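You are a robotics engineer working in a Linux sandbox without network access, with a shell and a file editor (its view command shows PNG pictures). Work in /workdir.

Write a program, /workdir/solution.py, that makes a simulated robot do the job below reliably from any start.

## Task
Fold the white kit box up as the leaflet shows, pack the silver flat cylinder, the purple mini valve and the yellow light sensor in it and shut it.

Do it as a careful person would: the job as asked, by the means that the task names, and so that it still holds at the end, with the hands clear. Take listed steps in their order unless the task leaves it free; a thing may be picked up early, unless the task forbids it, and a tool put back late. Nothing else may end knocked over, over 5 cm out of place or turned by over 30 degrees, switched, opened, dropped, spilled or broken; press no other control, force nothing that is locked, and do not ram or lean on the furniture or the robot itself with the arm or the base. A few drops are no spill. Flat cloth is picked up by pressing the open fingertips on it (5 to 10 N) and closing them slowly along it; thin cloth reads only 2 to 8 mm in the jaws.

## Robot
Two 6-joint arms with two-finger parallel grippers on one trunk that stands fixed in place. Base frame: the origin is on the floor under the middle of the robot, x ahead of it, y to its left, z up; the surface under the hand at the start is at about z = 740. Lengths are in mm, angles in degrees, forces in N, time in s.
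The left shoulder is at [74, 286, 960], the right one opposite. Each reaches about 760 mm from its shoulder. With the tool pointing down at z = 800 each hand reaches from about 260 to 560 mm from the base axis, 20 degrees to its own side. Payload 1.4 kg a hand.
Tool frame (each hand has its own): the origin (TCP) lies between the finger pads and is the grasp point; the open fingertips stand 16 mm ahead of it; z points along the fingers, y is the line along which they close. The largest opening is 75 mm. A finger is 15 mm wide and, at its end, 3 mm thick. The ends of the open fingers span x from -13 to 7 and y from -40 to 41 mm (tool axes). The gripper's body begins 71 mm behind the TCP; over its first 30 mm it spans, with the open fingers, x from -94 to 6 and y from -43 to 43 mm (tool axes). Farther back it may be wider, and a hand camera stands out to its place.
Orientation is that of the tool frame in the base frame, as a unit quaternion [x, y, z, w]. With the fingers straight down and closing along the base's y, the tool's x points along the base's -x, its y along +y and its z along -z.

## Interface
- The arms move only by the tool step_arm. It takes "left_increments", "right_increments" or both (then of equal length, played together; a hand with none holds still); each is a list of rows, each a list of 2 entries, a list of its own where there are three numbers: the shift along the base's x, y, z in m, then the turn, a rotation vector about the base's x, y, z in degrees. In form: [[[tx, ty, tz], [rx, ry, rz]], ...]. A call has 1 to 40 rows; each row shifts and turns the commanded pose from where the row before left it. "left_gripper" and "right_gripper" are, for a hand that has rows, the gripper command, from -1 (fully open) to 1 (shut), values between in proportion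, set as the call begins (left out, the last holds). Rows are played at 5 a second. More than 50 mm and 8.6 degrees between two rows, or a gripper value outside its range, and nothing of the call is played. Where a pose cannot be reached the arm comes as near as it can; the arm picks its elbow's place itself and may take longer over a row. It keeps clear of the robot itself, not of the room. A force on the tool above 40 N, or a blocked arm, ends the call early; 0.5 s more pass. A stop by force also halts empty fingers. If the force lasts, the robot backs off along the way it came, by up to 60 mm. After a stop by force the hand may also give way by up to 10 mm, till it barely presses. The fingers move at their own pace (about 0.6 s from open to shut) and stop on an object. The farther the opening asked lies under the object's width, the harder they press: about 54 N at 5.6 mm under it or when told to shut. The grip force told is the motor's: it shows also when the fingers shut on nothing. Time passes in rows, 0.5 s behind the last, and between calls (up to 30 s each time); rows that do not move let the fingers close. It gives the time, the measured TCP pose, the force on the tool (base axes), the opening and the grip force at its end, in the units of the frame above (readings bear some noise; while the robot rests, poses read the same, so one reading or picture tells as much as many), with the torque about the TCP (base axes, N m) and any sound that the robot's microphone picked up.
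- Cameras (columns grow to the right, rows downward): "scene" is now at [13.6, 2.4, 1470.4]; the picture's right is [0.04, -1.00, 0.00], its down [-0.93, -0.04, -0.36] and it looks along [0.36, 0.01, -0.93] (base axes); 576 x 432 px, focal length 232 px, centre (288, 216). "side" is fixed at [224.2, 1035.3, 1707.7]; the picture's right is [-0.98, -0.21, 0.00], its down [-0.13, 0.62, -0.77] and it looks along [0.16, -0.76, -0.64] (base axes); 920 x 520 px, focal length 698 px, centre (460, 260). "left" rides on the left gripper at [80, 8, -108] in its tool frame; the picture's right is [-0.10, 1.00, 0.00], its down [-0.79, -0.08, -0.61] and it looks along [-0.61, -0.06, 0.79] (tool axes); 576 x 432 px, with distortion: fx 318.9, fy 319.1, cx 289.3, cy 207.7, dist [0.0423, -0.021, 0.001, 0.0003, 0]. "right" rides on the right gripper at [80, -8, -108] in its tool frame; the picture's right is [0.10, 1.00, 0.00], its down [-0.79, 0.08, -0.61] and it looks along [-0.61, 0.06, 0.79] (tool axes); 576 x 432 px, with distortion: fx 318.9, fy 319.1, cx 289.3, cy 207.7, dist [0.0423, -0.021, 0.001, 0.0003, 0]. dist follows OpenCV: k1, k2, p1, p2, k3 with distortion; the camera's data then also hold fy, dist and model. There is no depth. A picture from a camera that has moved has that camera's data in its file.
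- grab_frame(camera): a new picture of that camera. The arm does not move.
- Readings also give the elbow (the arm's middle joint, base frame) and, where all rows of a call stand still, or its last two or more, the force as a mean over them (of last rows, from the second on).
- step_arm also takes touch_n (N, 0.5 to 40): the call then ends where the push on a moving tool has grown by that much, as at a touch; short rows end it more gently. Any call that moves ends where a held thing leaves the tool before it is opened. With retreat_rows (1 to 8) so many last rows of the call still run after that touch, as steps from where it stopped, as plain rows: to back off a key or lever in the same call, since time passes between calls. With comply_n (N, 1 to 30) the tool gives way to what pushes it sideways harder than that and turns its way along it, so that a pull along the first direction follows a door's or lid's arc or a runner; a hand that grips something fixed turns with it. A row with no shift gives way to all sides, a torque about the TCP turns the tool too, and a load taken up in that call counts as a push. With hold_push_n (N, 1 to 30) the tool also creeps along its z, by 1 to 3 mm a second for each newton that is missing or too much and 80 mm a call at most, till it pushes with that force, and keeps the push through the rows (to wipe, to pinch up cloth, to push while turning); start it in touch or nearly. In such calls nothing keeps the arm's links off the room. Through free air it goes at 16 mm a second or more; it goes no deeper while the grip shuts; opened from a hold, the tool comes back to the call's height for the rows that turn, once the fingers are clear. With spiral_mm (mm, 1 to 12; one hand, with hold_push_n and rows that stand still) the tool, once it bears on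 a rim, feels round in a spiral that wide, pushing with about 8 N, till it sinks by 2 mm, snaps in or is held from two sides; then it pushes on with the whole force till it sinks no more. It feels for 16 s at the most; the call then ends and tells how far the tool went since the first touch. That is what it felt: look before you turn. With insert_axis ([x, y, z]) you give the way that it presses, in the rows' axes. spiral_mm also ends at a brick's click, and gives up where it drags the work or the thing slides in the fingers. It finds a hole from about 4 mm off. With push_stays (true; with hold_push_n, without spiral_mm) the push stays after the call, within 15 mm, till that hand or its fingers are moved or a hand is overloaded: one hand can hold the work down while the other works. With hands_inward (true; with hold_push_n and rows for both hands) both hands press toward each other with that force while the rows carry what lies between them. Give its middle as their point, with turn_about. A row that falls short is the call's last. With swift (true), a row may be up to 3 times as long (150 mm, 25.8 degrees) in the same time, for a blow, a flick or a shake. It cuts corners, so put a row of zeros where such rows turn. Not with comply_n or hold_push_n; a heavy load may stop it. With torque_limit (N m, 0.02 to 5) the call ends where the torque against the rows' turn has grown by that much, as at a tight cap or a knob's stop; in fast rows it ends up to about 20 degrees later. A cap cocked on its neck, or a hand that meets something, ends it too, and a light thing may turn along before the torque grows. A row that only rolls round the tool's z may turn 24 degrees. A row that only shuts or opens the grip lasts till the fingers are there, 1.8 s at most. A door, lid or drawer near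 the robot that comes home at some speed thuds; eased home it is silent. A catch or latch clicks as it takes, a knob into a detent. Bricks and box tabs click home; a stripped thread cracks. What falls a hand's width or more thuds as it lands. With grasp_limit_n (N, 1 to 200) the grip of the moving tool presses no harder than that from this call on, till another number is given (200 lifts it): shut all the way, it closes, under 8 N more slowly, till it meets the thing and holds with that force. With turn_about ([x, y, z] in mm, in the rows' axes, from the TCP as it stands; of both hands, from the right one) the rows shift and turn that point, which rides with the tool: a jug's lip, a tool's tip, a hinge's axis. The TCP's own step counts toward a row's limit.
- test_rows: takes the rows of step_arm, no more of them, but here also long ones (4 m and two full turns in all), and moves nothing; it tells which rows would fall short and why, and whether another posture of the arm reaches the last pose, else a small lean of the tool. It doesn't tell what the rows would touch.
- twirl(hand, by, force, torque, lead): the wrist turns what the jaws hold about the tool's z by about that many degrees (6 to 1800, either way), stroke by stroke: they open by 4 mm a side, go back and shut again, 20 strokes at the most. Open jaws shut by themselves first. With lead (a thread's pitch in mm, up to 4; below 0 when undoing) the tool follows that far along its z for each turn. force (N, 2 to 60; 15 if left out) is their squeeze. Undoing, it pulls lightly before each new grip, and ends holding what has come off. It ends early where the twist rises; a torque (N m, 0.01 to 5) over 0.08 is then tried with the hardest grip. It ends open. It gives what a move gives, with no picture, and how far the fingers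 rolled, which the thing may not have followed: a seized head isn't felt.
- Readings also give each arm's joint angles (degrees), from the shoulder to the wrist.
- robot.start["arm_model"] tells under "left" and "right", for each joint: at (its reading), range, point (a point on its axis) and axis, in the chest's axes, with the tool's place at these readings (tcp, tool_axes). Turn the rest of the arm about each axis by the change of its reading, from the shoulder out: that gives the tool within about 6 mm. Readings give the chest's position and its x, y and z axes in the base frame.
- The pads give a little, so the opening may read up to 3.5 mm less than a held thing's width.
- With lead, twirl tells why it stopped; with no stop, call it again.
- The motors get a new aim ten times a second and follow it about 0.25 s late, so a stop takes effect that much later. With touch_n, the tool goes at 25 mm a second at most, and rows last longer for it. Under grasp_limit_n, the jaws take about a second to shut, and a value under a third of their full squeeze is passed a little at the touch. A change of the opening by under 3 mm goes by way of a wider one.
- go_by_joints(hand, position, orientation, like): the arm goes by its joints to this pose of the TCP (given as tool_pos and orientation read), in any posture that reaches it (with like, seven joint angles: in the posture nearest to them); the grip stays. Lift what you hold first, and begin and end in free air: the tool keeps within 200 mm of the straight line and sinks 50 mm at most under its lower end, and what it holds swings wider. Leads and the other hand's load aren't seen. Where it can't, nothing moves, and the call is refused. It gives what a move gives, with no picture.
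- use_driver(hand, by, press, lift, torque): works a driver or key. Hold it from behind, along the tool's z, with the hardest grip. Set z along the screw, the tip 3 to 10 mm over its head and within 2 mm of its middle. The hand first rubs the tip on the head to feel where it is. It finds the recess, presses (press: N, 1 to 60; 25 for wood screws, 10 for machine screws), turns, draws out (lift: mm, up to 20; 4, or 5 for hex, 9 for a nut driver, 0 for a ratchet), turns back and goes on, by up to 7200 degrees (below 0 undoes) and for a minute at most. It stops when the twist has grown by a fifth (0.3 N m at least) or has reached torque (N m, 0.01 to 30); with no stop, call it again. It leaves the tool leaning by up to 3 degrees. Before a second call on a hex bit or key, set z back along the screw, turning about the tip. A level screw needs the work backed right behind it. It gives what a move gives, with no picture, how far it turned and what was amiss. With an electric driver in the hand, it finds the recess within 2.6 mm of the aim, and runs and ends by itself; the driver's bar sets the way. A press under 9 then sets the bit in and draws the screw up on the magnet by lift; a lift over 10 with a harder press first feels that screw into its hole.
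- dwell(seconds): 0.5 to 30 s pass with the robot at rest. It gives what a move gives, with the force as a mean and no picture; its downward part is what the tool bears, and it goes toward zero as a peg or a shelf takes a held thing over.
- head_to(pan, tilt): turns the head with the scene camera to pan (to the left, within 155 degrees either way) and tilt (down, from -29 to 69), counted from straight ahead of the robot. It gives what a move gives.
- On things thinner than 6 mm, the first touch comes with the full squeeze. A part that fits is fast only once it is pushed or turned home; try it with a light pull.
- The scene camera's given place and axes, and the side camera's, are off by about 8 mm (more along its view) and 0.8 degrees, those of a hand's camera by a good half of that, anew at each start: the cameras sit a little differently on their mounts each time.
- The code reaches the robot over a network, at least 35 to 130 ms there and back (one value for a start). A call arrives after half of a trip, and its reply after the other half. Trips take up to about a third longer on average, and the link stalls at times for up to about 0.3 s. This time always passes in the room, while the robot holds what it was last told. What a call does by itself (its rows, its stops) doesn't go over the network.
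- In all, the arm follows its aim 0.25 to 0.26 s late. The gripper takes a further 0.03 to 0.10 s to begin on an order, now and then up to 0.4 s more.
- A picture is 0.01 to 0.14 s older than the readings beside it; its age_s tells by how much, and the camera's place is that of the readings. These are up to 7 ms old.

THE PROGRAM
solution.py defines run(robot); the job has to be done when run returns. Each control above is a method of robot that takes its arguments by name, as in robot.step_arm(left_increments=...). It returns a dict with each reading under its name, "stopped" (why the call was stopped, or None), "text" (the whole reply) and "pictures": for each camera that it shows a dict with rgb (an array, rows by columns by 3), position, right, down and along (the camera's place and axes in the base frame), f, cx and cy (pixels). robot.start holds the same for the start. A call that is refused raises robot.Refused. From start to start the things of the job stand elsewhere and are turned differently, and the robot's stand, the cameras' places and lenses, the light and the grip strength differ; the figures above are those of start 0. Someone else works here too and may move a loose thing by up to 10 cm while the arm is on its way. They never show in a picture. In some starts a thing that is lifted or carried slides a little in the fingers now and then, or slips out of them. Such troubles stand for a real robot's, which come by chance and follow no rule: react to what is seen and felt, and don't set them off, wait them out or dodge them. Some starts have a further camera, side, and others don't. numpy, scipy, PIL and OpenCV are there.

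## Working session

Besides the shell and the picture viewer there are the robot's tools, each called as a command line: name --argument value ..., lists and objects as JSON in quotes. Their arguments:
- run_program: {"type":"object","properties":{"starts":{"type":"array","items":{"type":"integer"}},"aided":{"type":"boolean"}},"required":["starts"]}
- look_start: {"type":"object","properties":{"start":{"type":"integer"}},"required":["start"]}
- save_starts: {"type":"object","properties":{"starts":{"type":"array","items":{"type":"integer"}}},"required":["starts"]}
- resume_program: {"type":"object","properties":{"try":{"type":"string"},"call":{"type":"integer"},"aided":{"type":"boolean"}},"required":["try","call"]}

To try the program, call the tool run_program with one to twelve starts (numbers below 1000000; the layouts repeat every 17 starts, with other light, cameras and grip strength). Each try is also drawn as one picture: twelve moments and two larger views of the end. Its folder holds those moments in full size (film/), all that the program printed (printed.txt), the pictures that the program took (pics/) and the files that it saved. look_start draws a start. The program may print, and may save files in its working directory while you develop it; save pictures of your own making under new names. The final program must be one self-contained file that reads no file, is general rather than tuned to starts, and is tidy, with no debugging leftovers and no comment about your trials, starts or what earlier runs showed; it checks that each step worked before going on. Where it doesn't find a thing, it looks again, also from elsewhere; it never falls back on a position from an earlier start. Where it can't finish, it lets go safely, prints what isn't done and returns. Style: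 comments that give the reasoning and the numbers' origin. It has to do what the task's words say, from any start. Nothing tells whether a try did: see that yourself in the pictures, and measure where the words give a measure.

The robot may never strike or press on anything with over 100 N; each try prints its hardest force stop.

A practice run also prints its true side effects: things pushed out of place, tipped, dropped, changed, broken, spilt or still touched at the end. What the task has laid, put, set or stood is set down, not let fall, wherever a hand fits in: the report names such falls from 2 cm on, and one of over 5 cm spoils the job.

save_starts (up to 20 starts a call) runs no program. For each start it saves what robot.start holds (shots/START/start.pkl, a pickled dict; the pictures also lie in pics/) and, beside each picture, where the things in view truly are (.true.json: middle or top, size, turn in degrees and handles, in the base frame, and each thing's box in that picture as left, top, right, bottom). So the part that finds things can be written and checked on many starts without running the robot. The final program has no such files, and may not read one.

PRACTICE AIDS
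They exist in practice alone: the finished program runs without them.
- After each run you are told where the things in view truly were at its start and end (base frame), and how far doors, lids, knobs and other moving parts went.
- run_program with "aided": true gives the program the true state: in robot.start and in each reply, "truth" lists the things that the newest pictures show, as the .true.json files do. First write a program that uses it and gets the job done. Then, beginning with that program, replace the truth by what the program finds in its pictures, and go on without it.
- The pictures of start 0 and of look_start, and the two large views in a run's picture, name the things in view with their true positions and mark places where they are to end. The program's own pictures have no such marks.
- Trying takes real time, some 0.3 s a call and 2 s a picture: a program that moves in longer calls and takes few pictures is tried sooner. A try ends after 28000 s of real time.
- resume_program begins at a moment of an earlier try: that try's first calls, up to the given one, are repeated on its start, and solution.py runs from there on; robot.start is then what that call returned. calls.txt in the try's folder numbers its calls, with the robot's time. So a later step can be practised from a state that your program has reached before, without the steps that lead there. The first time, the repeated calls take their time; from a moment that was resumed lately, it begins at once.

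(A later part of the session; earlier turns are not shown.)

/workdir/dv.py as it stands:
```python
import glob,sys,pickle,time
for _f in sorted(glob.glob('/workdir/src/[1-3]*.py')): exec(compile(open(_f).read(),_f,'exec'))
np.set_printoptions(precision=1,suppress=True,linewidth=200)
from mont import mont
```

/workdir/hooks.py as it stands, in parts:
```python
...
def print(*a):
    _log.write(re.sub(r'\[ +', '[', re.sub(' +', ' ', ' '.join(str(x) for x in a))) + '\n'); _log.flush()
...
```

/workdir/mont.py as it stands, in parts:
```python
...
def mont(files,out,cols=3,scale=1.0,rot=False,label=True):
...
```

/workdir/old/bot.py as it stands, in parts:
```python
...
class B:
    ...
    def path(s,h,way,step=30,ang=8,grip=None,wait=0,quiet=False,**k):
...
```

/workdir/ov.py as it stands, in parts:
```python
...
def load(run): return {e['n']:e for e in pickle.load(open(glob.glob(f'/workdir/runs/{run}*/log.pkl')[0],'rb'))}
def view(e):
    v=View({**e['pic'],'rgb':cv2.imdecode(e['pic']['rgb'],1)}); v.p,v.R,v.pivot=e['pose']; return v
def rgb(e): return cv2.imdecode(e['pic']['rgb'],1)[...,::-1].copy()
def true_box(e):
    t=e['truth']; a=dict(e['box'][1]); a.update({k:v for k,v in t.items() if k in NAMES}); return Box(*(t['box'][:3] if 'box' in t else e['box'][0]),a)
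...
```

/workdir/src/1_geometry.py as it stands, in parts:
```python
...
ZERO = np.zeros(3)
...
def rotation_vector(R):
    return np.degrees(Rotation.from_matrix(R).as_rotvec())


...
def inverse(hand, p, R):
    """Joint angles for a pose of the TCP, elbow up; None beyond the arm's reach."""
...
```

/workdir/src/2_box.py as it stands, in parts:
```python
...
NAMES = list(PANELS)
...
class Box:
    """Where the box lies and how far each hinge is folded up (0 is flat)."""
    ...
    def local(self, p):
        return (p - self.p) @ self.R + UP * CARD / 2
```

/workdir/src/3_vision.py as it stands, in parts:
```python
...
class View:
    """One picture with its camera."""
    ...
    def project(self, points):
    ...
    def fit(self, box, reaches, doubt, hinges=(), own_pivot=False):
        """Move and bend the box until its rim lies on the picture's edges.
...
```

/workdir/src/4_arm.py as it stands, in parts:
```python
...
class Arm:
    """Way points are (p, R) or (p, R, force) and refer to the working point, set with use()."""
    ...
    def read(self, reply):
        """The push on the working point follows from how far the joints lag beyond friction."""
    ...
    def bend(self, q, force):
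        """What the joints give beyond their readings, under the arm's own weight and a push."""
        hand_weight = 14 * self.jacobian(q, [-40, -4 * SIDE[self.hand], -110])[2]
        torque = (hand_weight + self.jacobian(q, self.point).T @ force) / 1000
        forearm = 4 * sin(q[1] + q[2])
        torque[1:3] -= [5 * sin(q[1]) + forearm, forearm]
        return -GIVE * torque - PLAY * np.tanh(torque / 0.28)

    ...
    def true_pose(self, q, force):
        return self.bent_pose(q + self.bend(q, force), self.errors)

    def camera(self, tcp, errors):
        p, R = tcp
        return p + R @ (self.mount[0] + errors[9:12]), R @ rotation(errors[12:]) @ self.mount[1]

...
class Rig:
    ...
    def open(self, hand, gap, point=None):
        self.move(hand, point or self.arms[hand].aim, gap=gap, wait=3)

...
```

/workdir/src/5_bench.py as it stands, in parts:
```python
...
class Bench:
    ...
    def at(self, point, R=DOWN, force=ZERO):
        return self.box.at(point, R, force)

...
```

```bash
cd /workdir; stat -c '%y %n' solution.py runs/062_start9/{ck_0,ck_5,ck_15,ck_22,log}.pkl runs/062_start11/{ck_0,log}.pkl runs/062_start9/film.png; ls runs/062_start9/pics | wc -l; ls -la --time-style=full-iso runs/062_start9/pics | sed -n '4p;60p;120p;$p'; awk '$1>=344 && $1<=358' runs/062_start9/log.txt | cut -c1-200; awk '$1>=345 && $1<=383' runs/062_start11/log.txt | cut -c1-200
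```

```text
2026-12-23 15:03:38.318437077 +0000 solution.py
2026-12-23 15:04:26.724480176 +0000 runs/062_start9/ck_0.pkl
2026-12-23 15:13:07.277731122 +0000 runs/062_start9/ck_5.pkl
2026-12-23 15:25:44.665697108 +0000 runs/062_start9/ck_15.pkl
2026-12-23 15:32:38.397678528 +0000 runs/062_start9/ck_22.pkl
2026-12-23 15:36:57.369666898 +0000 runs/062_start9/log.pkl
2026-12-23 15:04:24.613754594 +0000 runs/062_start11/ck_0.pkl
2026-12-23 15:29:11.625687814 +0000 runs/062_start11/log.pkl
1970-01-01 00:00:00.000000000 +0000 runs/062_start9/film.png
240
-rw-r--r-- 1 agent agent    273 1970-01-01 00:00:00.000000000 +0000 000_left.json
-rw-r--r-- 1 agent agent    272 1970-01-01 00:00:00.000000000 +0000 155_right.json
-rw-r--r-- 1 agent agent    274 1970-01-01 00:00:00.000000000 +0000 286_right.json
-rw-r--r-- 1 agent agent 329815 1970-01-01 00:00:00.000000000 +0000 614_scene.png
 344 roll_front/travel:1692 r[-12 -139 108] e[-2 -1 -3] F[0 0 1] g55 
 345 roll_front:1693 r[-13 -137 74] e[-3 -1 -3] F[0 0 0] g55 
 346 roll_front:1694 r[-14 -48 70] e[-4 -2 -5] F[0 1 0] g55 inner=3 top=63 front=87
 347 roll_front:1695 r[-15 -41 45] e[-5 -2 -4] F[0 -1 -3] g55 top=93 inner=9 front=89 side-=90 side+=90
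 348 roll_front:1699 r[-15 -84 31] e[-5 1 -4] F[0 0 -3] g44 top=98 inner=24 front_ear-=90 front_ear+=91
 349 roll_front:1699 r[-14 -82 7] e[-4 3 -13] F[0 -1 -3] g30 inner=56
 350 roll_front:1699 r[-14 -82 3] e[-4 3 -7] F[0 -1 -5] g30 
 351 roll_front:1702 r[-13 -82 4] e[-3 3 -6] F[0 -1 3] g8 inner=107 top=73
 352 roll_front:1703 r[-14 -88 9] e[-4 0 -3] F[0 0 3] g30 inner=101 top=78
 353 roll_front:1711 r[-13 -79 23] e[-3 1 -1] F[0 0 2] g20 
 354 roll_front:1712 r[-10 -79 24] e[0 1 0] F[0 0 4] g20 
 355 roll_front:1713 r[-10 -76 24] e[0 4 0] F[1 -1 6] g9 top=80
 356 roll_front:1715 r[-10 -77 24] e[0 3 10] F[0 0 -19] g9 NOTE ['heard: click, click']
 357 roll_front:1716 r[-9 -76 25] e[1 0 1] F[0 0 2] g9 
 358 roll_front:1719 r[-9 -76 24] e[1 0 0] F[0 0 5] g24 inner=99
 345 roll_front/travel:1692 r[-8 -145 105] e[2 -4 -5] F[-1 1 -3] g55 
 346 roll_front:1693 r[-10 -142 71] e[0 -3 -4] F[-1 1 -2] g55 
 347 roll_front:1694 r[-10 -48 68] e[0 -2 -7] F[0 1 -3] g55 inner=3 top=66 front=87
 348 roll_front:1695 r[-10 -40 44] e[0 -1 -6] F[0 -1 -4] g55 top=95 inner=9 front=89 side+=90
 349 roll_front:1699 r[-10 -84 31] e[0 1 -4] F[0 0 -4] g44 inner=23 top=98 front_ear+=90
 350 roll_front:1699 r[-10 -81 24] e[0 4 4] F[0 -1 -14] g33 inner=41 NOTE ['stopped in row 4 (left hand): the held thing left the tool; the commanded pose is now the measured one']
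 351 let_go:2031 r[-10 -81 24] e[-1 0 1] F[0 0 0] g49 inner=34 top=96
 352 let_go:2033 r[-8 -83 82] e[1 -2 4] F[0 1 -2] g49 inner=19 top=55 front=52 front_ear-=89 side+=87
 353 let_go/park:2034 l[-11 70 118] e[-9 7 -12] F[0 1 4] g0 
 354 let_go/park:2034 l[-298 627 220] e[-6 4 -10] F[0 0 5] g75 
 355 let_go/park:2034 r[-7 -68 133] e[0 -1 3] F[0 0 -2] g49 
 356 let_go/park:2034 r[-228 -521 230] e[-1 6 0] F[0 -1 0] g75 
 360 roll_front/pin_for_front:1681 r[-1 -193 127] e[-1 -3 -3] F[0 1 -1] g75 
 361 roll_front/pin_for_front:1681 l[-2 65 87] e[-2 3 -3] F[0 0 1] g0 
 362 roll_front/pin_for_front:1681 l[-1 63 15] e[-1 1 1] F[1 -1 -2] g0 
 363 roll_front/pin_for_front:1681 l[-5 62 2] e[-5 0 -1] F[0 0 -24] g0 
 364 roll_front/travel:1692 r[-12 -144 107] e[-2 -3 -3] F[-1 1 -3] g55 
 365 roll_front:1693 r[-12 -141 74] e[-2 -2 -1] F[0 0 -1] g55 
 366 roll_front:1694 r[-11 -44 69] e[-1 1 -5] F[0 0 -1] g55 
 367 roll_front:1695 r[-9 -57 40] e[1 -18 -9] F[0 1 -2] g55 inner=25 top=77 front=35
 368 roll_front:1699 r[-12 -113 37] e[-2 -28 2] F[-1 4 -8] g45 top=96 front=33 front_ear+=87
 369 roll_front:1699 r[-12 -119 13] e[-2 -34 -7] F[-1 5 -8] g30 inner=28 front=0 top=122 front_ear+=90
 370 roll_front:1699 r[-12 -119 13] e[-2 -34 3] F[-2 4 -14] g30 top=124
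 371 roll_front:1702 r[-12 -131 32] e[-2 -46 22] F[-2 7 -12] g2 inner=10 top=91
 372 roll_front:1703 r[-11 -105 23] e[-1 -17 11] F[0 2 0] g30 inner=26 front=3 top=108
 373 roll_front:1711 r[-11 -96 28] e[-1 -16 4] F[0 3 -1] g20 front=10 top=112
 374 roll_front:1712 r[-11 -96 26] e[-1 -16 2] F[-1 3 -1] g20 front=8 top=115
 375 roll_front:1712 r[-12 -96 22] e[-2 -16 -2] F[-2 6 -2] g21 box=(364,-63,-3,1) front=4 top=121
 376 roll_front:1712 r[-14 -78 30] e[-4 2 6] F[0 5 -1] g20 inner=30 front=18 front_ear-=112 front_ear+=109
 377 roll_front:1713 r[-11 -51 31] e[-1 29 7] F[1 0 3] g0 front_ear-=93 front=24 inner=19 top=69 front_ear+=92 side-=84 side+=83
 378 roll_front:1719 r[-11 -51 32] e[-1 29 8] F[1 0 2] g24 
 379 roll_front/rise:1720 r[-23 -58 100] e[-13 22 0] F[0 0 2] g24 
 380 roll_front/look_at_front:1722 r[-21 -58 118] e[-12 22 3] F[0 0 1] g24 
 381 roll_front/look_at_front:1722 r[-11 -165 130] e[-1 0 0] F[0 0 1] g55 
 383 LOOK right d [3.7 -0.1 0.4] err [3.5 2.9 0.3] front=24(24) inner=19(19) top=69(69) 101/193 
```

```bash
cd /workdir; awk '$1>=372 && $1<=464' runs/062_start9/log.txt | cut -c1-170
```

```text
 372 loosen_lid/pin_for_lid:1756 r[-19 -78 87] e[-3 0 -3] F[0 0 4] g30 
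 373 loosen_lid/pin_for_lid:1756 r[-3 -16 86] e[-3 -1 -4] F[0 0 2] g0 
 374 loosen_lid/pin_for_lid:1756 r[-6 -15 9] e[-6 0 -5] F[0 -1 4] g0 
 375 loosen_lid/pin_for_lid:1756 r[-3 -14 10] e[-3 1 -4] F[-1 -1 4] g0 
 376 loosen_lid/pin_for_lid:1756 r[1 -15 14] e[1 0 0] F[0 0 3] g0 
 377 loosen_lid/pin_for_lid:1756 r[2 -13 5] e[2 2 2] F[0 -1 -20] g0 box=(411,-99,17,1)
 378 loosen_lid/travel:1768 l[28 334 91] e[-2 -1 1] F[0 1 1] g24 
 379 LOOK left d [0.6 1.3 0.6] err [-0.6 -0.9 -0.3] 85/165 
 380 loosen_lid:1770 l[26 335 20] e[-4 0 -2] F[0 0 0] g24 
 381 loosen_lid:1771 l[32 334 22] e[2 -1 0] F[0 1 1] g24 
 382 loosen_lid:1771 l[31 334 23] e[1 -1 1] F[0 2 1] g24 
 383 loosen_lid:1772 l[30 333 2] e[0 2 0] F[0 -1 -3] g24 
 384 loosen_lid:1773 l[31 322 3] e[1 -1 1] F[0 -5 -1] g24 
 385 loosen_lid:1775 l[32 322 23] e[1 0 0] F[0 -5 0] g24 lid=3
 386 loosen_lid:1776 l[31 280 130] e[0 -2 3] F[0 -3 -2] g24 flap=4 back=11
 387 loosen_lid:1777 l[32 317 49] e[0 1 -3] F[0 -2 1] g24 flap=2 back=1
 388 loosen_lid:1779 l[31 346 101] e[1 1 1] F[-1 -2 -2] g24 
 390 LOOK left d [1.5 -0.2 -0.1] err [0.9 -1.1 -0.4] lid=3(None) 68/143 
 391 loosen_lid/travel:1768 l[28 336 88] e[-2 1 -2] F[0 -1 -1] g24 
 392 LOOK left d [0.1 -6.3 -1.9] err [1. -7.3 -2.3] 49/134 
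 393 loosen_lid:1770 l[29 336 20] e[-1 1 -2] F[0 0 0] g24 
 394 loosen_lid:1771 l[31 334 22] e[1 -1 0] F[0 0 0] g24 
 395 loosen_lid:1772 l[32 332 3] e[2 1 1] F[0 -1 -3] g24 
 396 loosen_lid:1773 l[29 313 6] e[-1 -10 4] F[0 -1 1] g24 lid=6
 397 loosen_lid:1775 l[27 306 28] e[-2 -11 5] F[0 0 1] g24 lid=11
 398 loosen_lid:1776 l[29 270 128] e[0 -7 0] F[-1 0 0] g24 lid=25
 399 loosen_lid:1777 l[24 307 50] e[-5 -5 -1] F[0 0 1] g24 lid=13
 400 loosen_lid:1779 l[30 346 100] e[0 1 0] F[-1 -2 -1] g24 
 402 LOOK left d [0. 3.9 1.2] err [1. -3.4 -1.1] lid=13(None) 75/137 
 403 raise_lid/travel:1804 l[21 347 29] e[-4 2 -3] F[0 0 1] g40 
 404 raise_lid:1805 l[20 323 24] e[-5 18 -9] F[0 -7 -3] g40 lid=6
 405 raise_lid:1806 l[20 272 135] e[-5 13 -1] F[1 -6 -3] g40 flap=7
 406 raise_lid:1808 l[21 266 141] e[-4 10 7] F[1 -8 -8] g0 box=(411,-100,17,1)
 407 raise_lid:1810 l[24 185 198] e[-1 2 1] F[0 0 0] g0 lid=13
 408 raise_lid:1811 l[25 33 215] e[0 3 6] F[0 1 1] g0 
 409 raise_lid:1813 l[24 221 172] e[-1 2 -1] F[0 0 0] g0 box=(411,-99,17,1) flap=1
 410 raise_lid:1814 l[23 220 173] e[-2 1 -1] F[0 0 1] g30 
 411 raise_lid:1815 l[24 267 209] e[-1 0 -1] F[0 1 1] g30 
 413 LOOK scene d [-2.1 1.8 0.5] err [-1.1 -1.6 -0.6] back=0(0) flap=1(1) lid=13(None) 244/434 
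 414 raise_lid/travel:1804 l[22 347 31] e[-3 1 -3] F[0 0 0] g40 
 415 raise_lid:1805 l[22 307 34] e[-3 1 1] F[0 -1 -1] g40 
 416 raise_lid:1806 l[25 260 134] e[0 1 -2] F[-1 0 0] g40 box=(412,-99,17,1) lid=36
 417 raise_lid:1808 l[22 259 131] e[-3 3 -3] F[0 0 0] g2 flap=-2
 418 raise_lid:1810 l[21 194 186] e[-4 12 -11] F[0 0 3] g2 flap=-13 lid=43
 419 raise_lid:1811 l[23 44 210] e[-2 14 1] F[0 0 2] g2 box=(412,-99,16,1) flap=-47 back=70
 420 raise_lid:1813 l[22 221 174] e[-3 1 1] F[0 0 1] g2 box=(412,-99,17,1) flap=-21 lid=26
 421 raise_lid:1814 l[23 222 176] e[-2 2 3] F[0 -1 -1] g30 
 422 raise_lid:1815 l[23 267 209] e[-2 1 -1] F[0 1 1] g30 back=26
 424 LOOK scene d [0.1 -1.4 -0.5] err [-2. -2.9 -1.1] back=26(26) flap=-20(-20) lid=26(None) 242/446 
 425 fold_wing/travel:1835 l[156 223 211] e[-1 0 -1] F[-1 0 0] g44 
 426 fold_wing:1836 l[118 217 138] e[-1 1 0] F[0 -1 -2] g44 
 427 fold_wing:1838 l[117 200 119] e[-2 0 0] F[0 0 -1] g44 
 428 fold_wing:1839 l[116 199 116] e[-3 -1 -3] F[0 1 0] g2 wing+=0
 429 fold_wing:1840 l[60 189 126] e[1 0 -2] F[-1 2 5] g2 wing+=151 lid=21
 431 fold_wing:1842 l[87 177 136] e[0 2 -3] F[-1 1 1] g2 box=(412,-99,16,1) wing+=91 lid=23
 432 fold_wing:1843 l[87 176 135] e[0 2 -4] F[-1 1 2] g25 lid=21
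 433 fold_wing:1844 l[85 243 223] e[-2 0 -2] F[0 1 3] g25 
 435 LOOK scene d [0.8 1.1 0.2] err [-1.2 -1.8 0.1] back=27(27) flap=-20(-20) lid=21(None) wing+=91(None) 230/447 
 436 fold_wing/travel:1835 l[-82 232 207] e[-1 1 3] F[0 -1 -1] g44 
 437 fold_wing:1836 l[-120 226 128] e[-1 3 -5] F[0 0 1] g44 
 438 fold_wing:1837 l[-120 223 135] e[-1 1 3] F[1 -1 -2] g44 
 439 fold_wing:1837 l[-120 225 128] e[-1 2 -4] F[0 1 3] g44 
 440 fold_wing:1837 l[-118 222 137] e[1 -1 4] F[1 -4 -5] g44 
 441 fold_wing:1838 l[-121 209 109] e[-2 3 -5] F[0 -1 0] g44 
 442 fold_wing:1839 l[-111 189 126] e[-1 0 -3] F[-1 3 4] g2 box=(412,-98,16,1) wing-=43
 443 fold_wing:1840 l[-57 194 122] e[2 -1 -2] F[0 0 0] g2 wing-=150
 445 fold_wing:1842 l[-88 179 136] e[-1 -3 1] F[0 2 2] g2 wing-=90 lid=14
 446 fold_wing:1843 l[-86 179 140] e[1 -3 5] F[0 -1 -3] g25 
 447 fold_wing:1844 l[-88 256 218] e[-1 0 1] F[0 2 3] g25 
 449 LOOK scene d [0.5 -0.4 -0.4] err [-0.6 -3.2 -0.2] back=26(26) flap=-20(-20) lid=14(None) wing-=90(None) 213/462 
 450 fold_flap/travel:1859 l[-13 315 142] e[-3 2 -4] F[1 -2 0] g44 
 451 fold_flap:1860 l[-14 296 136] e[-4 1 -4] F[1 -2 -1] g44 
 452 fold_flap:1861 l[-10 295 142] e[0 1 2] F[0 -2 -1] g44 
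 453 fold_flap:1861 l[-9 293 140] e[1 -1 0] F[-1 0 0] g44 
 454 fold_flap:1861 l[-12 294 139] e[-2 -1 -1] F[-1 3 1] g44 
 455 fold_flap:1862 l[-14 263 124] e[-4 2 -4] F[0 -1 -1] g44 
 456 fold_flap:1863 l[-14 261 124] e[-4 0 -4] F[0 1 -1] g2 lid=16
 457 fold_flap:1865 l[-12 256 95] e[-2 1 -1] F[0 -1 2] g2 box=(413,-98,16,1) flap=95 lid=23
 459 fold_flap:1868 l[-12 235 146] e[-2 0 -2] F[0 0 1] g2 box=(413,-97,16,1) flap=52
 460 fold_flap:1869 l[-12 235 147] e[-2 0 -1] F[0 0 0] g30 lid=21
 461 fold_flap:1870 l[-12 230 191] e[-2 0 -1] F[0 0 2] g30 back=18
 462 fold_flap/park:1871 l[-108 733 236] e[-1 -1 6] F[0 0 0] g75 
 464 LOOK scene d [0.5 0.9 -0.4] err [-1.1 -3.2 -0.6] back=18(18) flap=52(None) lid=21(21) 194/456 
```

```bash
cd /workdir; for r in 055_start9 061_start9 061_start11 062_start9 062_start11; do echo $r; python3 - $r <<'E'
import sys,os,re
d='runs/'+sys.argv[1]; calls={}
for l in open(d+'/log.txt'):
    if l.startswith('STEP'): calls.setdefault(int(l.split()[1]),int(l.split()[-1]))
t=[(k,c,os.path.getmtime(f'{d}/ck_{k}.pkl')) for k,c in calls.items()]
print(' '.join(f'{a[0]}:{b[1]-a[1]}c/{b[2]-a[2]:.0f}s' for a,b in zip(t,t[1:])))
E
done; head -30 runs/062_start9/calls.txt | cut -c1-150; ls runs/062_start9; nproc; uptime; ls -la --time-style=full-iso runs/054_start*/log.pkl | awk '{print $7,$9}' | sort
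```

```text
055_start9
0:5c/17s 1:19c/59s 2:46c/94s 3:22c/71s 4:37c/117s 5:23c/64s 6:23c/59s 7:21c/69s 8:20c/67s 9:22c/85s 10:25c/122s 11:20c/76s 12:14c/61s 13:20c/40s 14:9c/33s
061_start9
0:5c/16s 1:19c/56s 2:42c/82s 3:50c/121s 4:37c/111s 5:21c/59s 6:23c/60s 7:17c/79s 8:13c/66s 9:33c/141s 10:36c/184s 11:20c/94s 12:14c/65s 13:20c/44s 14:9c/34s
061_start11
0:8c/18s 1:19c/53s 2:19c/41s 3:39c/111s 4:37c/107s 5:33c/86s 6:31c/119s
062_start9
0:5c/15s 1:19c/69s 2:48c/123s 3:45c/163s 4:37c/150s 5:23c/79s 6:22c/76s 7:21c/79s 8:17c/83s 9:21c/110s 10:16c/104s 11:24c/88s 12:14c/59s 13:21c/47s 14:10c/35s 15:16c/42s 16:12c/25s 17:31c/63s 18:22c/81s 19:11c/70s 20:14c/70s 21:15c/62s 22:26c/67s 23:23c/59s
062_start11
0:8c/17s 1:19c/64s 2:20c/54s 3:47c/182s 4:37c/141s 5:17c/63s 6:26c/70s 7:44c/204s 8:17c/85s 9:25c/120s 10:15c/83s 11:22c/76s 12:15c/54s 13:22c/46s 14:10c/31s
1 7.8 s step_arm
2 13.4 s step_arm
3 14.6 s head_to
4 15.7 s dwell
5 15.8 s grab_frame
6 23.8 s step_arm
7 23.9 s grab_frame
8 26.8 s step_arm
9 26.9 s grab_frame
10 30.6 s step_arm
11 30.7 s grab_frame
12 35.0 s step_arm
13 35.1 s grab_frame
14 42.7 s step_arm
15 50.2 s step_arm
16 50.4 s grab_frame
17 53.4 s step_arm
18 53.5 s grab_frame
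19 57.2 s step_arm
20 57.3 s grab_frame
21 62.1 s step_arm
22 62.2 s grab_frame
23 70.1 s step_arm
24 70.2 s grab_frame
25 70.5 s grab_frame
26 77.5 s step_arm
27 77.6 s grab_frame
28 79.3 s step_arm
29 79.4 s grab_frame
30 81.2 s step_arm
calls.txt
ck_0.pkl
ck_1.pkl
ck_10.pkl
ck_11.pkl
ck_12.pkl
ck_13.pkl
ck_14.pkl
ck_15.pkl
ck_16.pkl
ck_17.pkl
ck_18.pkl
ck_19.pkl
ck_2.pkl
ck_20.pkl
ck_21.pkl
ck_22.pkl
ck_23.pkl
ck_24.pkl
ck_3.pkl
ck_4.pkl
ck_5.pkl
ck_6.pkl
ck_7.pkl
ck_8.pkl
ck_9.pkl
film
film.png
log.pkl
log.txt
pics
printed.txt
solution.py
2
 15:38:30 up 11:02,  0 users,  load average: 0.08, 0.04, 0.04
12:19:40.371134251 runs/054_start0/log.pkl
12:19:51.386197990 runs/054_start5/log.pkl
12:20:03.950197425 runs/054_start4/log.pkl
12:20:04.594197396 runs/054_start7/log.pkl
12:20:10.664593703 runs/054_start3/log.pkl
12:20:21.106196655 runs/054_start8/log.pkl
12:20:34.606196049 runs/054_start12/log.pkl
12:20:36.266195974 runs/054_start6/log.pkl
12:21:05.042194682 runs/054_start11/log.pkl
12:21:06.246194628 runs/054_start1/log.pkl
12:21:06.330194624 runs/054_start15/log.pkl
12:21:11.014194414 runs/054_start14/log.pkl
```

```bash
cd /workdir; for d in runs/054_start*; do echo $(stat -c '%w' $d | cut -c12-19) $(stat -c '%w' $d/log.pkl | cut -c12-19) $(stat -c '%y' $d/log.pkl | cut -c12-19) $(wc -l < $d/calls.txt) $(tail -1 $d/calls.txt) $d; done | sort; ls runs | cut -c1-3 | uniq -c | awk '$1>2'; ls -la --time-style=full-iso runs/054_start0; free -m
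```

```text
12:19:17 12:19:51 12:19:51 13 13 26.6 s grab_frame runs/054_start5
12:19:18 12:19:40 12:19:40 8 8 16.8 s grab_frame runs/054_start0
12:19:18 12:20:03 12:20:03 18 18 36.0 s grab_frame runs/054_start4
12:19:18 12:20:04 12:20:04 18 18 38.4 s step_arm runs/054_start7
12:19:50 12:20:10 12:20:10 8 8 16.3 s grab_frame runs/054_start3
12:19:51 12:20:21 12:20:21 13 13 24.8 s grab_frame runs/054_start8
12:19:52 12:20:34 12:20:34 18 18 38.6 s step_arm runs/054_start12
12:19:54 12:20:36 12:20:36 18 18 38.0 s step_arm runs/054_start6
12:20:21 12:21:06 12:21:06 18 18 37.9 s step_arm runs/054_start1
12:20:22 12:21:06 12:21:06 18 18 38.1 s step_arm runs/054_start15
12:20:24 12:21:05 12:21:05 18 18 33.6 s step_arm runs/054_start11
12:20:27 12:21:11 12:21:11 18 18 36.7 s step_arm runs/054_start14
      4 025
     12 054
total 4544
drwxr-xr-x  4 agent agent    4096 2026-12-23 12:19:48.158198134 +0000 .
drwxr-xr-x 81 agent agent    4096 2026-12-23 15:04:25.341754561 +0000 ..
-rw-r--r--  1 agent agent     148 1970-01-01 00:00:00.000000000 +0000 calls.txt
drwxr-xr-x  2 agent agent    4096 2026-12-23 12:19:48.150198135 +0000 film
-rw-r--r--  1 agent agent  879378 1970-01-01 00:00:00.000000000 +0000 film.png
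-rw-r--r--  1 agent agent 3704819 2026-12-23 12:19:40.371134251 +0000 log.pkl
-rw-r--r--  1 agent agent     111 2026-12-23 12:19:39.278198533 +0000 log.txt
drwxr-xr-x  2 agent agent    4096 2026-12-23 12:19:40.307489638 +0000 pics
-rw-r--r--  1 agent agent       0 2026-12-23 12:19:18.734199456 +0000 printed.txt
-rw-r--r--  1 agent agent   40324 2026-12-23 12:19:18.154498370 +0000 solution.py
               total        used        free      shared  buff/cache   available
Mem:            3984         265        3772          13         141        3719
Swap:              0           0           0
```

```bash
cd /workdir; awk '$1>=180 && $1<=218' runs/062_start11/log.txt | cut -c1-170; awk '$1>=205 && $1<=222' runs/062_start9/log.txt | grep -m12 "fold_side:\|LOOK" | cut -c1-150; grep SIGHT runs/062_start11/log.txt | sed -n '8p;$p';  grep SIGHT runs/062_start9/log.txt | sed -n '8p;$p'
```

```text
 180 LOOK right d [1. 1.3 0.2] err [6.8 5.9 1. ] side+=10(10) 248/258 
 181 fold_side:1560 r[147 -49 17] e[-2 -4 -5] F[0 1 1] g56 
 182 fold_side:1561 r[147 -47 17] e[-2 -2 -5] F[0 0 4] g56 
 183 fold_side:1561 r[149 -45 21] e[0 0 -1] F[0 0 3] g56 
 184 fold_side:1563 r[148 -46 1] e[0 -1 0] F[0 1 -1] g56 
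 185 fold_side:1564 r[132 -47 1] e[-6 -2 -1] F[-5 0 0] g56 
 186 fold_side:1565 r[133 -47 3] e[-5 -2 -6] F[-5 1 0] g56 side+=13
 187 fold_side:1567 r[92 -48 40] e[-1 -3 -2] F[-4 1 1] g56 side+=82
 188 fold_side:1568 r[86 -44 20] e[24 1 -5] F[-7 0 -4] g56 side+=93
 190 fold_side:1570 r[109 -46 42] e[0 -1 -2] F[0 0 -2] g56 box=(364,-65,-3,1) side+=53
 191 fold_side/rise:1571 r[111 -45 85] e[2 0 0] F[0 0 1] g56 
 193 LOOK right d [-5.2 -2.2 -0.7] err [3.6 4.7 0.3] side+=53(53) 198/233 
 194 fold_side/over_side:1546 r[150 -45 83] e[1 0 -2] F[0 0 1] g56 
 196 LOOK right d [1.9 0.8 -0.1] err [5.6 5.5 0.2] side+=53(53) 193/222 
 197 fold_side:1560 r[149 -45 21] e[0 0 -1] F[0 0 1] g56 
 198 fold_side:1567 r[88 -52 27] e[-5 -7 -15] F[-4 0 3] g56 side+=91
 199 fold_side:1568 r[74 -51 17] e[12 -6 -7] F[-6 1 -4] g56 side+=134
 201 fold_side:1570 r[109 -44 42] e[0 1 -2] F[-1 0 -2] g56 box=(364,-64,-4,1) side+=80
 202 fold_side/rise:1571 r[110 -43 87] e[1 2 2] F[0 0 -1] g56 
 204 LOOK right d [-2.6 -0.5 0.1] err [3. 4. 1.2] side+=80(80) 168/184 
 205 fold_side/over_side:1546 r[148 -45 83] e[-1 0 -2] F[0 0 1] g56 
 207 LOOK right d [1.6 1.1 -0.3] err [4.6 5. 0.9] side+=80(80) 174/207 
 208 fold_side:1560 r[148 -45 18] e[-1 0 -4] F[0 0 0] g56 
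 209 fold_side:1561 r[146 -46 14] e[-3 -1 -8] F[0 0 5] g56 
 210 fold_side:1561 r[147 -45 16] e[-2 0 -6] F[0 0 6] g56 
 211 fold_side:1561 r[150 -44 24] e[1 1 2] F[0 -1 3] g56 
 212 fold_side:1567 r[77 -53 32] e[-16 -8 -10] F[-2 0 1] g56 side+=112
 213 fold_side:1568 r[60 -52 26] e[-1 -7 1] F[-5 1 -8] g56 box=(363,-64,-4,1) side+=140 front_ear+=-10 back_ear+=-10
 215 fold_side:1570 r[109 -43 42] e[1 2 -3] F[0 0 1] g56 side+=86
 216 fold_side/rise:1571 r[111 -43 85] e[3 2 0] F[0 -1 1] g56 
 218 LOOK right d [-2.6 -0.4 0. ] err [3. 4.7 0.9] side+=86(86) 184/217 
 206 LOOK right d [0.1 -0.6 -0.1] err [-0.9 -1.4 -0.1] side+=11(11) 251/279 
 207 fold_side:1560 r[148 -47 20] e[-1 -2 -2] F[0 0 1] g56 
 208 fold_side:1561 r[148 -47 20] e[-1 -2 -2] F[-1 0 1] g56 
 209 fold_side:1561 r[151 -46 23] e[2 -1 1] F[0 1 -2] g56 
 210 fold_side:1561 r[149 -46 21] e[0 -1 -1] F[0 0 0] g56 
 211 fold_side:1563 r[147 -46 1] e[-1 -1 0] F[-1 0 1] g56 
 212 fold_side:1564 r[138 -46 2] e[0 -1 0] F[-6 0 1] g56 
 213 fold_side:1565 r[137 -47 5] e[-1 -2 -3] F[-5 0 1] g56 side+=14
 214 fold_side:1567 r[92 -47 42] e[-1 -2 0] F[-4 1 0] g56 side+=91
 215 fold_side:1568 r[63 -47 28] e[2 -2 3] F[-5 0 -9] g56 side+=140 front_ear+=-9 front=0 back_ear+=-9
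 217 fold_side:1570 r[108 -45 44] e[-1 0 -1] F[-1 0 1] g56 box=(370,-72,3,1) side+=87 front_ear+=-12 back_ear+=-12
 220 LOOK right d [0.7 -1.8 -0.2] err [-0.2 -2.2 -0.3] side+=87(87) 159/198 
 25 SIGHT 268/276 chi 215 86 [484.3 109.2 -42.4] 
 128 SIGHT 243/254 chi 191 182 [366.1 -59.7 -2.5] 
 22 SIGHT 326/333 chi 997 86 [348.6 -69.4 -0.7] 
 151 SIGHT 243/312 chi 130 182 [367.6 -71. 2.9] 
```

```bash
cd /workdir; cat > /tmp/e.py <<'E'
import sys; sys.path.insert(0,'/workdir')
from ov import *
for run in ('062_start11','062_start9'):
  L=load(run); ang=dict.fromkeys(NAMES,0.)
  for n,e in L.items():
    if e['cam']=='scene' or not 90<n<240 or 'box' not in e['truth'] or not ('side' in e['tag'] or 'over' in e['tag'] or 'calib' in e['tag']) or ('calib' in e['tag'] and n%3): continue
    if 'calib' not in e['tag'] and 'result' not in e: continue
    v=view(e); tb=true_box(e); f=v.fit(tb,(14,8,5,3,3),[20,20,20,5,5,5]); 
    Q=f.box.R@tb.R.T; d=f.box.p+Q@(v.pivot-tb.p)-v.pivot
    print(n,e['cam'],e['tag'][:20],'tcp',tb.local(v.pivot).round(),'box seen shifted',d,'turn',rotation_vector(Q),'sd',np.sqrt(np.diag(f.covariance)),len(f.hits),len(f.sought))
E
python3 /tmp/e.py; python3 - <<'E'
import pickle,zlib,numpy as np
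np.set_printoptions(precision=1,suppress=True,linewidth=200)
for r in ('062_start11','062_start9'):
    k,n,s=pickle.loads(zlib.decompress(open(f'/workdir/runs/{r}/ck_6.pkl','rb').read()))
    for h,a in s[2]['rig'][2]['arms'].items(): print(r,h,a[2]['errors'],a[2]['finger_pixels'].ravel())
E
```

```text
96 right calibrate:1100 tcp [-28. -78. 203.] box seen shifted [12.   6.4 -1.7] turn [0.1 0.1 2. ] sd [0.5 0.3 0.3 0.1 0.1 0. ] 381 391
102 right calibrate:1100 tcp [ -41. -167.   90.] box seen shifted [5.4 2.5 0.2] turn [0.1 0.4 0.3] sd [0.2 0.2 0.4 0.  0.1 0.1] 327 352
108 right calibrate:1100 tcp [  5.  28. 123.] box seen shifted [ 0.8  3.1 -0.8] turn [-0.2 -0.   0.6] sd [0.6 0.6 0.2 0.1 0.2 0.1] 203 204
114 left calibrate:1100 tcp [-51. 221. 204.] box seen shifted [-1.4  2.2 -2.2] turn [-0.2 -0.   0.2] sd [0.6 0.5 0.5 0.1 0.1 0.1] 331 337
120 left calibrate:1100 tcp [-77. 311.  90.] box seen shifted [-0.7  2.5 -0.1] turn [0.4 0.3 0.6] sd [0.3 0.3 0.5 0.1 0.1 0.1] 327 359
126 left calibrate:1100 tcp [-12. 119. 124.] box seen shifted [-1.1  3.6  0.9] turn [-0.2  0.   0.4] sd [0.5 0.4 0.2 0.1 0.1 0.1] 257 266
137 right loosen_overhang/over tcp [-120.  -44.  107.] box seen shifted [ 0.9  3.3 -0.5] turn [-0.1 -0.1  0.7] sd [0.5 0.8 0.9 0.2 0.1 0.1] 198 212
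148 right loosen_overhang/over tcp [-123.  -45.  105.] box seen shifted [ 2.3  1.4 -1. ] turn [ 0.  -0.1  0.7] sd [0.3 0.8 1.  0.2 0.1 0.1] 207 209
158 right loosen_side/over_sid tcp [-121.  -23.  101.] box seen shifted [ 0.8  2.3 -0.7] turn [-0.1 -0.1  1. ] sd [0.2 0.6 0.6 0.1 0.1 0.1] 245 253
172 right loosen_side/over_sid tcp [129. -37. 109.] box seen shifted [6.1 6.  0.7] turn [ 0.1 -0.1  0.7] sd [0.2 0.3 0.7 0.1 0.1 0.1] 283 288
180 right fold_side/over_side: tcp [138. -41. 112.] box seen shifted [7.1 7.8 1.2] turn [ 0.2 -0.2  1. ] sd [0.2 0.3 0.9 0.1 0.1 0.1] 248 258
193 right fold_side/look:1574 tcp [ 94. -38. 106.] box seen shifted [ 4.   4.9 -1.2] turn [ 0.2 -0.   0.3] sd [0.2 0.2 0.8 0.1 0.1 0.1] 206 251
196 right fold_side/over_side: tcp [128. -42. 104.] box seen shifted [ 7.   6.  -1.4] turn [0.3 0.1 0.4] sd [0.2 0.3 1.  0.2 0.1 0.1] 207 253
204 right fold_side/look:1574 tcp [ 91. -38. 108.] box seen shifted [ 2.8  5.4 -0.6] turn [ 0.3 -0.1  1.1] sd [0.9 0.3 0.8 0.1 0.1 0.2] 174 186
207 right fold_side/over_side: tcp [127. -41. 104.] box seen shifted [ 5.4  6.7 -0.5] turn [ 0.3 -0.1  0.9] sd [0.3 0.2 1.  0.2 0.1 0.1] 177 186
218 right fold_side/look:1574 tcp [ 92. -38. 106.] box seen shifted [ 3.9  5.4 -0.1] turn [ 0.2 -0.2  1. ] sd [0.6 0.2 0.8 0.1 0.1 0.1] 190 215
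221 right fold_side/over_side: tcp [-118.  -45.  105.] box seen shifted [ 2.4  0.5 -0.4] turn [-0.   0.   1.1] sd [0.5 1.6 1.1 0.2 0.3 0.1] 186 199
235 right fold_side/look:1574 tcp [-77. -45. 107.] box seen shifted [-0.1  3.3 -0.8] turn [-0.2 -0.3  0.1] sd [0.4 0.3 0.5 0.1 0.2 0.1] 161 212
123 right calibrate:1100 tcp [-113.  -74.  118.] box seen shifted [-1.6  6.2 -1. ] turn [ 0.   0.5 -2.4] sd [0.3 0.3 0.6 0.1 0.1 0.1] 301 313
129 right calibrate:1100 tcp [-60.  12. 106.] box seen shifted [-1.9 -1.2  0.6] turn [ 0.1 -0.  -0.2] sd [0.2 0.2 0.3 0.1 0.1 0. ] 234 246
141 left calibrate:1100 tcp [-100.  230.  118.] box seen shifted [-1.5 -1.7 -0.2] turn [ 0.2 -0.1 -0.1] sd [0.4 0.5 0.5 0.1 0.1 0. ] 303 308
147 left calibrate:1100 tcp [-55. 138. 106.] box seen shifted [-1.7 -1.2 -0.4] turn [-0.1 -0.2 -0.1] sd [0.2 0.2 0.4 0.1 0.1 0. ] 286 299
162 right loosen_side/over_sid tcp [123. -24. 106.] box seen shifted [-0.9 -0.6  0.5] turn [ 0.2 -0.1  0. ] sd [0.2 0.7 0.7 0.1 0.1 0.1] 240 252
175 right loosen_side/over_sid tcp [-124.  -47.  106.] box seen shifted [-1.9  0.1 -1.1] turn [-0.  -0.  -0.3] sd [0.3 0.7 0.7 0.1 0.1 0.1] 245 247
183 right loosen_side/over_sid tcp [-125.  -23.  106.] box seen shifted [-1.1  0.2 -0.9] turn [ 0.1  0.1 -0.3] sd [0.3 0.6 0.6 0.1 0.1 0.1] 242 245
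197 right loosen_side/over_sid tcp [121. -49. 106.] box seen shifted [-0.9 -0.7  0. ] turn [ 0.2  0.1 -0. ] sd [0.2 0.3 0.8 0.1 0.1 0.1] 264 299
206 right fold_side/over_side: tcp [123. -50. 105.] box seen shifted [-1.  -0.9 -1. ] turn [ 0.2 -0.  -0.1] sd [0.2 0.3 0.9 0.1 0.1 0.1] 265 278
220 right fold_side/look:1574 tcp [ 84. -47. 106.] box seen shifted [-0.5 -1.8  0.5] turn [ 0.2 -0.1 -0.3] sd [0.6 0.3 0.9 0.1 0.1 0.1] 177 199
223 right fold_side/over_side: tcp [-122.  -49.  106.] box seen shifted [-1.2  0.3 -1. ] turn [ 0.1  0.1 -0.4] sd [0.6 1.1 1.  0.2 0.3 0.1] 182 192
237 right fold_side/look:1574 tcp [-82. -46. 108.] box seen shifted [-2.5 -0.1 -0. ] turn [-0.  -0.  -0.1] sd [0.4 0.7 0.6 0.1 0.2 0.1] 143 172
062_start11 left [-0.7  0.   0.4  2.  -0.  -0.1  8.4  1.  -0.5  1.2  3.8 -1.1 -0.4 -0.3  0.6] [362.  164.1 194.4 180.5]
062_start11 right [ -0.4   0.1  -0.4  -5.3  -2.5  -0.9 -20.   -0.5   0.4   4.6  -2.7  -0.4  -0.2  -0.3  -0. ] [373.1 185.4 206.8 171.6]
062_start9 left [ -0.5   0.    0.   -4.6  -1.1   4.9 -18.5   2.4   1.7  -5.   -4.8   6.4  -0.1   0.2   0.3] [390.7 162.3 209.1 178.8]
062_start9 right [-0.7 -0.1  0.4 -1.4 -1.3 -0.5 -5.3 -0.9  0.1  2.  -2.3 -9.9  0.1 -0.2 -0.4] [373.  171.9 213.4 156.9]
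```

```bash
cd /workdir; cat > /tmp/e.py <<'E'
import sys,zlib; sys.path.insert(0,'/workdir')
from ov import *
exec(open('/workdir/src/4_arm.py').read())
run='062_start11'; L=load(run); k,n,s=pickle.loads(zlib.decompress(open(f'/workdir/runs/{run}/ck_6.pkl','rb').read()))
A={}
for h,a in s[2]['rig'][2]['arms'].items(): A[h]=Arm.__new__(Arm); A[h].__dict__=a[2]
for n,e in L.items():
    if e['cam']!='right' or not 90<n<240: continue
    a=A['right']; v=View({**e['pic'],'rgb':rgb(e)}); R=v.R@a.mount[1].T; p=v.p-R@a.mount[0]; q=inverse('right',p,R)
    tcp=a.true_pose(q,ZERO); cp,cR=a.camera(tcp,a.errors); v=view(e); d0=v.p-cp; v.p,v.R,v.pivot=cp,cR,tcp[0]
    if 'calib' not in e['tag'] and 'result' not in e: continue
    tb=true_box(e); f=v.fit(tb,(14,8,5,3,3),[20,20,20,5,5,5]); Q=f.box.R@tb.R.T; d=f.box.p+Q@(v.pivot-tb.p)-v.pivot
    print(n,e['tag'][:10],'stale',d0,'q',q.round(),'bend',a.bend(q,ZERO),'shift',d,'turn',rotation_vector(Q),e['pic'].get('age_s'))
E
python3 /tmp/e.py; awk '$1>=170 && $1<=180' runs/062_start11/log.txt | cut -c1-130
```

```text
96 calibrate: stale [11.5  0.2 -1.4] q [30. 18. 92. 72. 91. -8.] bend [-0.   0.2  0.5 -0.1  0.   0. ] shift [ 2.4  3.9 -0.4] turn [-0.1  0.1  0.6] 0.081
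98 calibrate: stale [3.1 1.3 0.1] q [ 19.  34.  87.  59.  73. -69.] bend [-0.   0.2  0.5 -0.1  0.2 -0. ] shift [ 2.4  3.  -0.6] turn [-0.1 -0.   0.4] 0.069
100 calibrate: stale [ 1.5  0.3 -0.2] q [ 32.   3. 131.  41.  75. -55.] bend [-0.   0.1  0.5  0.1  0.2 -0. ] shift [ 0.8  2.6 -1.1] turn [-0.2 -0.3  0.5] 0.076
102 calibrate: stale [3.2 0.6 0.1] q [ -8.  29. 118.  47.  48. -10.] bend [-0.   0.1  0.4 -0.3  0.3 -0. ] shift [2.6 1.8 0.5] turn [0.2 0.2 0.1] 0.08
104 calibrate: stale [ 1.  -0.1  0.2] q [ 1. 47. 83. 55. 57.  2.] bend [-0.   0.2  0.5 -0.2  0.3 -0. ] shift [ 2.9  4.3 -0.1] turn [-0.   0.1  0.6] 0.068
106 calibrate: stale [ 1.1 -0.   0.1] q [ 31.  27. 106.  42.  75.  33.] bend [-0.   0.2  0.5  0.1  0.2 -0. ] shift [ 1.1  3.4 -0.4] turn [-0.1 -0.2  0.4] 0.082
108 calibrate: stale [ 0.8 -0.7 -0.1] q [ 44.  22. 109.  30.  92. -60.] bend [-0.   0.2  0.5  0.3 -0.   0. ] shift [ 0.1  3.7 -0.9] turn [-0.3 -0.1  0.7] 0.089
110 calibrate: stale [ 0.4 -0.2  0.3] q [27. 35. 96. 59. 93. -2.] bend [-0.   0.2  0.4 -0.3  0.   0. ] shift [ 2.7  2.1 -0.3] turn [-0.2  0.   0.1] 0.094
137 loosen_ove stale [ 0.1 -0.2  0.2] q [ 45.   1. 136.  29.  83. -41.] bend [-0.   0.1  0.5  0.2  0.1 -0. ] shift [ 0.7  3.4 -0.9] turn [-0.2 -0.1  0.8] 0.077
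148 loosen_ove stale [0.1 0.  0.3] q [ 46.   1. 136.  29.  83. -41.] bend [-0.   0.1  0.5  0.2  0.1 -0. ] shift [ 2.1  1.3 -1.5] turn [-0.1 -0.1  0.7] 0.1
158 loosen_sid stale [-0.2 -0.3 -0.1] q [ 48.   6. 132.  29.  84. -38.] bend [-0.   0.1  0.5  0.2  0.1 -0. ] shift [ 1.2  2.6 -0.8] turn [-0.2 -0.1  0.9] 0.099
172 loosen_sid stale [ 0.1 -0.   0.4] q [ 21.  61.  43.  81.  71. -65.] bend [-0.   0.3  0.5 -0.2  0.2 -0. ] shift [ 5.8  5.9 -0.1] turn [-0.   0.   0.8] 0.071
180 fold_side/ stale [ 1.1 -0.9  1. ] q [ 20.  63.  38.  83.  71. -66.] bend [-0.   0.3  0.5 -0.2  0.2 -0. ] shift [ 5.2  8.4 -0.3] turn [-0.1  0.2  1.1] 0.081
193 fold_side/ stale [-0.3  0.9 -0.4] q [ 22.  50.  63.  71.  71. -64.] bend [-0.   0.3  0.5 -0.2  0.2 -0. ] shift [ 4.5  3.8 -1.1] turn [ 0.  -0.   0.3] 0.091
196 fold_side/ stale [ 0.3  0.4 -0.3] q [ 20.  60.  44.  80.  71. -65.] bend [-0.   0.3  0.5 -0.2  0.2 -0. ] shift [ 7.   5.3 -1.6] turn [0.1 0.2 0.2] 0.068
204 fold_side/ stale [-0.2  1.   0.1] q [ 22.  49.  65.  70.  71. -63.] bend [-0.   0.3  0.5 -0.2  0.2 -0. ] shift [ 3.3  4.1 -1.2] turn [ 0.  -0.2  0.9] 0.077
207 fold_side/ stale [-0.1  0.8 -0. ] q [ 20.  60.  45.  80.  71. -65.] bend [-0.   0.3  0.5 -0.2  0.2 -0. ] shift [ 5.7  5.6 -1. ] turn [ 0.  -0.   0.8] 0.071
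218 fold_side/ stale [ 0.2  1.1 -0. ] q [ 22.  48.  67.  69.  71. -62.] bend [-0.   0.3  0.5 -0.2  0.2 -0. ] shift [ 4.   4.  -0.6] turn [-0.1 -0.1  0.9] 0.077
221 fold_side/ stale [0.  0.  0.4] q [ 46.   2. 136.  28.  83. -40.] bend [-0.   0.1  0.5  0.2  0.1 -0. ] shift [ 2.3  0.3 -1. ] turn [-0.1  0.1  1.1] 0.078
235 fold_side/ stale [-0.3 -0.1 -0.1] q [ 39.   7. 130.  30.  81. -46.] bend [-0.   0.1  0.5  0.2  0.1 -0. ] shift [-0.1  3.3 -0.8] turn [-0.3 -0.2  0.2] 0.084
 170 loosen_side/over_side:1516 r[153 -42 88] e[4 3 3] F[0 0 -1] g56 
 172 LOOK right d [5. 0.4 -0.2] err [5.7 4.6 0.8] side+=10(10) 283/288 
 173 loosen_side/travel:1517 r[145 -44 88] e[1 1 -2] F[0 0 0] g56 
 174 loosen_side/travel:1517 r[0 -151 109] e[0 -1 -1] F[0 0 1] g56 
 175 fold_side/pin:1545 l[-16 45 88] e[-1 0 -2] F[0 1 1] g0 
 176 fold_side/pin:1545 l[-16 45 13] e[-1 0 -1] F[0 0 0] g0 
 177 fold_side/pin:1545 l[-20 44 2] e[-5 -1 -1] F[0 0 -22] g0 
 178 fold_side/over_side:1546 r[158 -45 92] e[9 0 7] F[-1 0 -3] g56 
 180 LOOK right d [1. 1.3 0.2] err [6.8 5.9 1. ] side+=10(10) 248/258 
```

```bash
cd /workdir; cat > /tmp/e.py <<'E'
import sys; sys.path.insert(0,'/workdir')
from ov import *
L=load('062_start9'); ims=[]
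for n in (390,402,424,449,464,540):
    e=L[n] if n in L else L[min(L,key=lambda k:abs(k-n)+99*(L[k]['cam']!='scene'))]; v=view(e); im=rgb(e)
    if e['cam']=='scene':
        z=3.2; im=cv2.resize(im,None,fx=z,fy=z,interpolation=cv2.INTER_CUBIC); c=v.project(Box(*e['box'][0]).at([0,110,60])[0])*z; im=cv2.getRectSubPix(im,(576,432),tuple(map(float,c)))
    ims.append(im)
mont(ims,'v/a.png',3)
E
python3 /tmp/e.py
```

```text
(no output)
```

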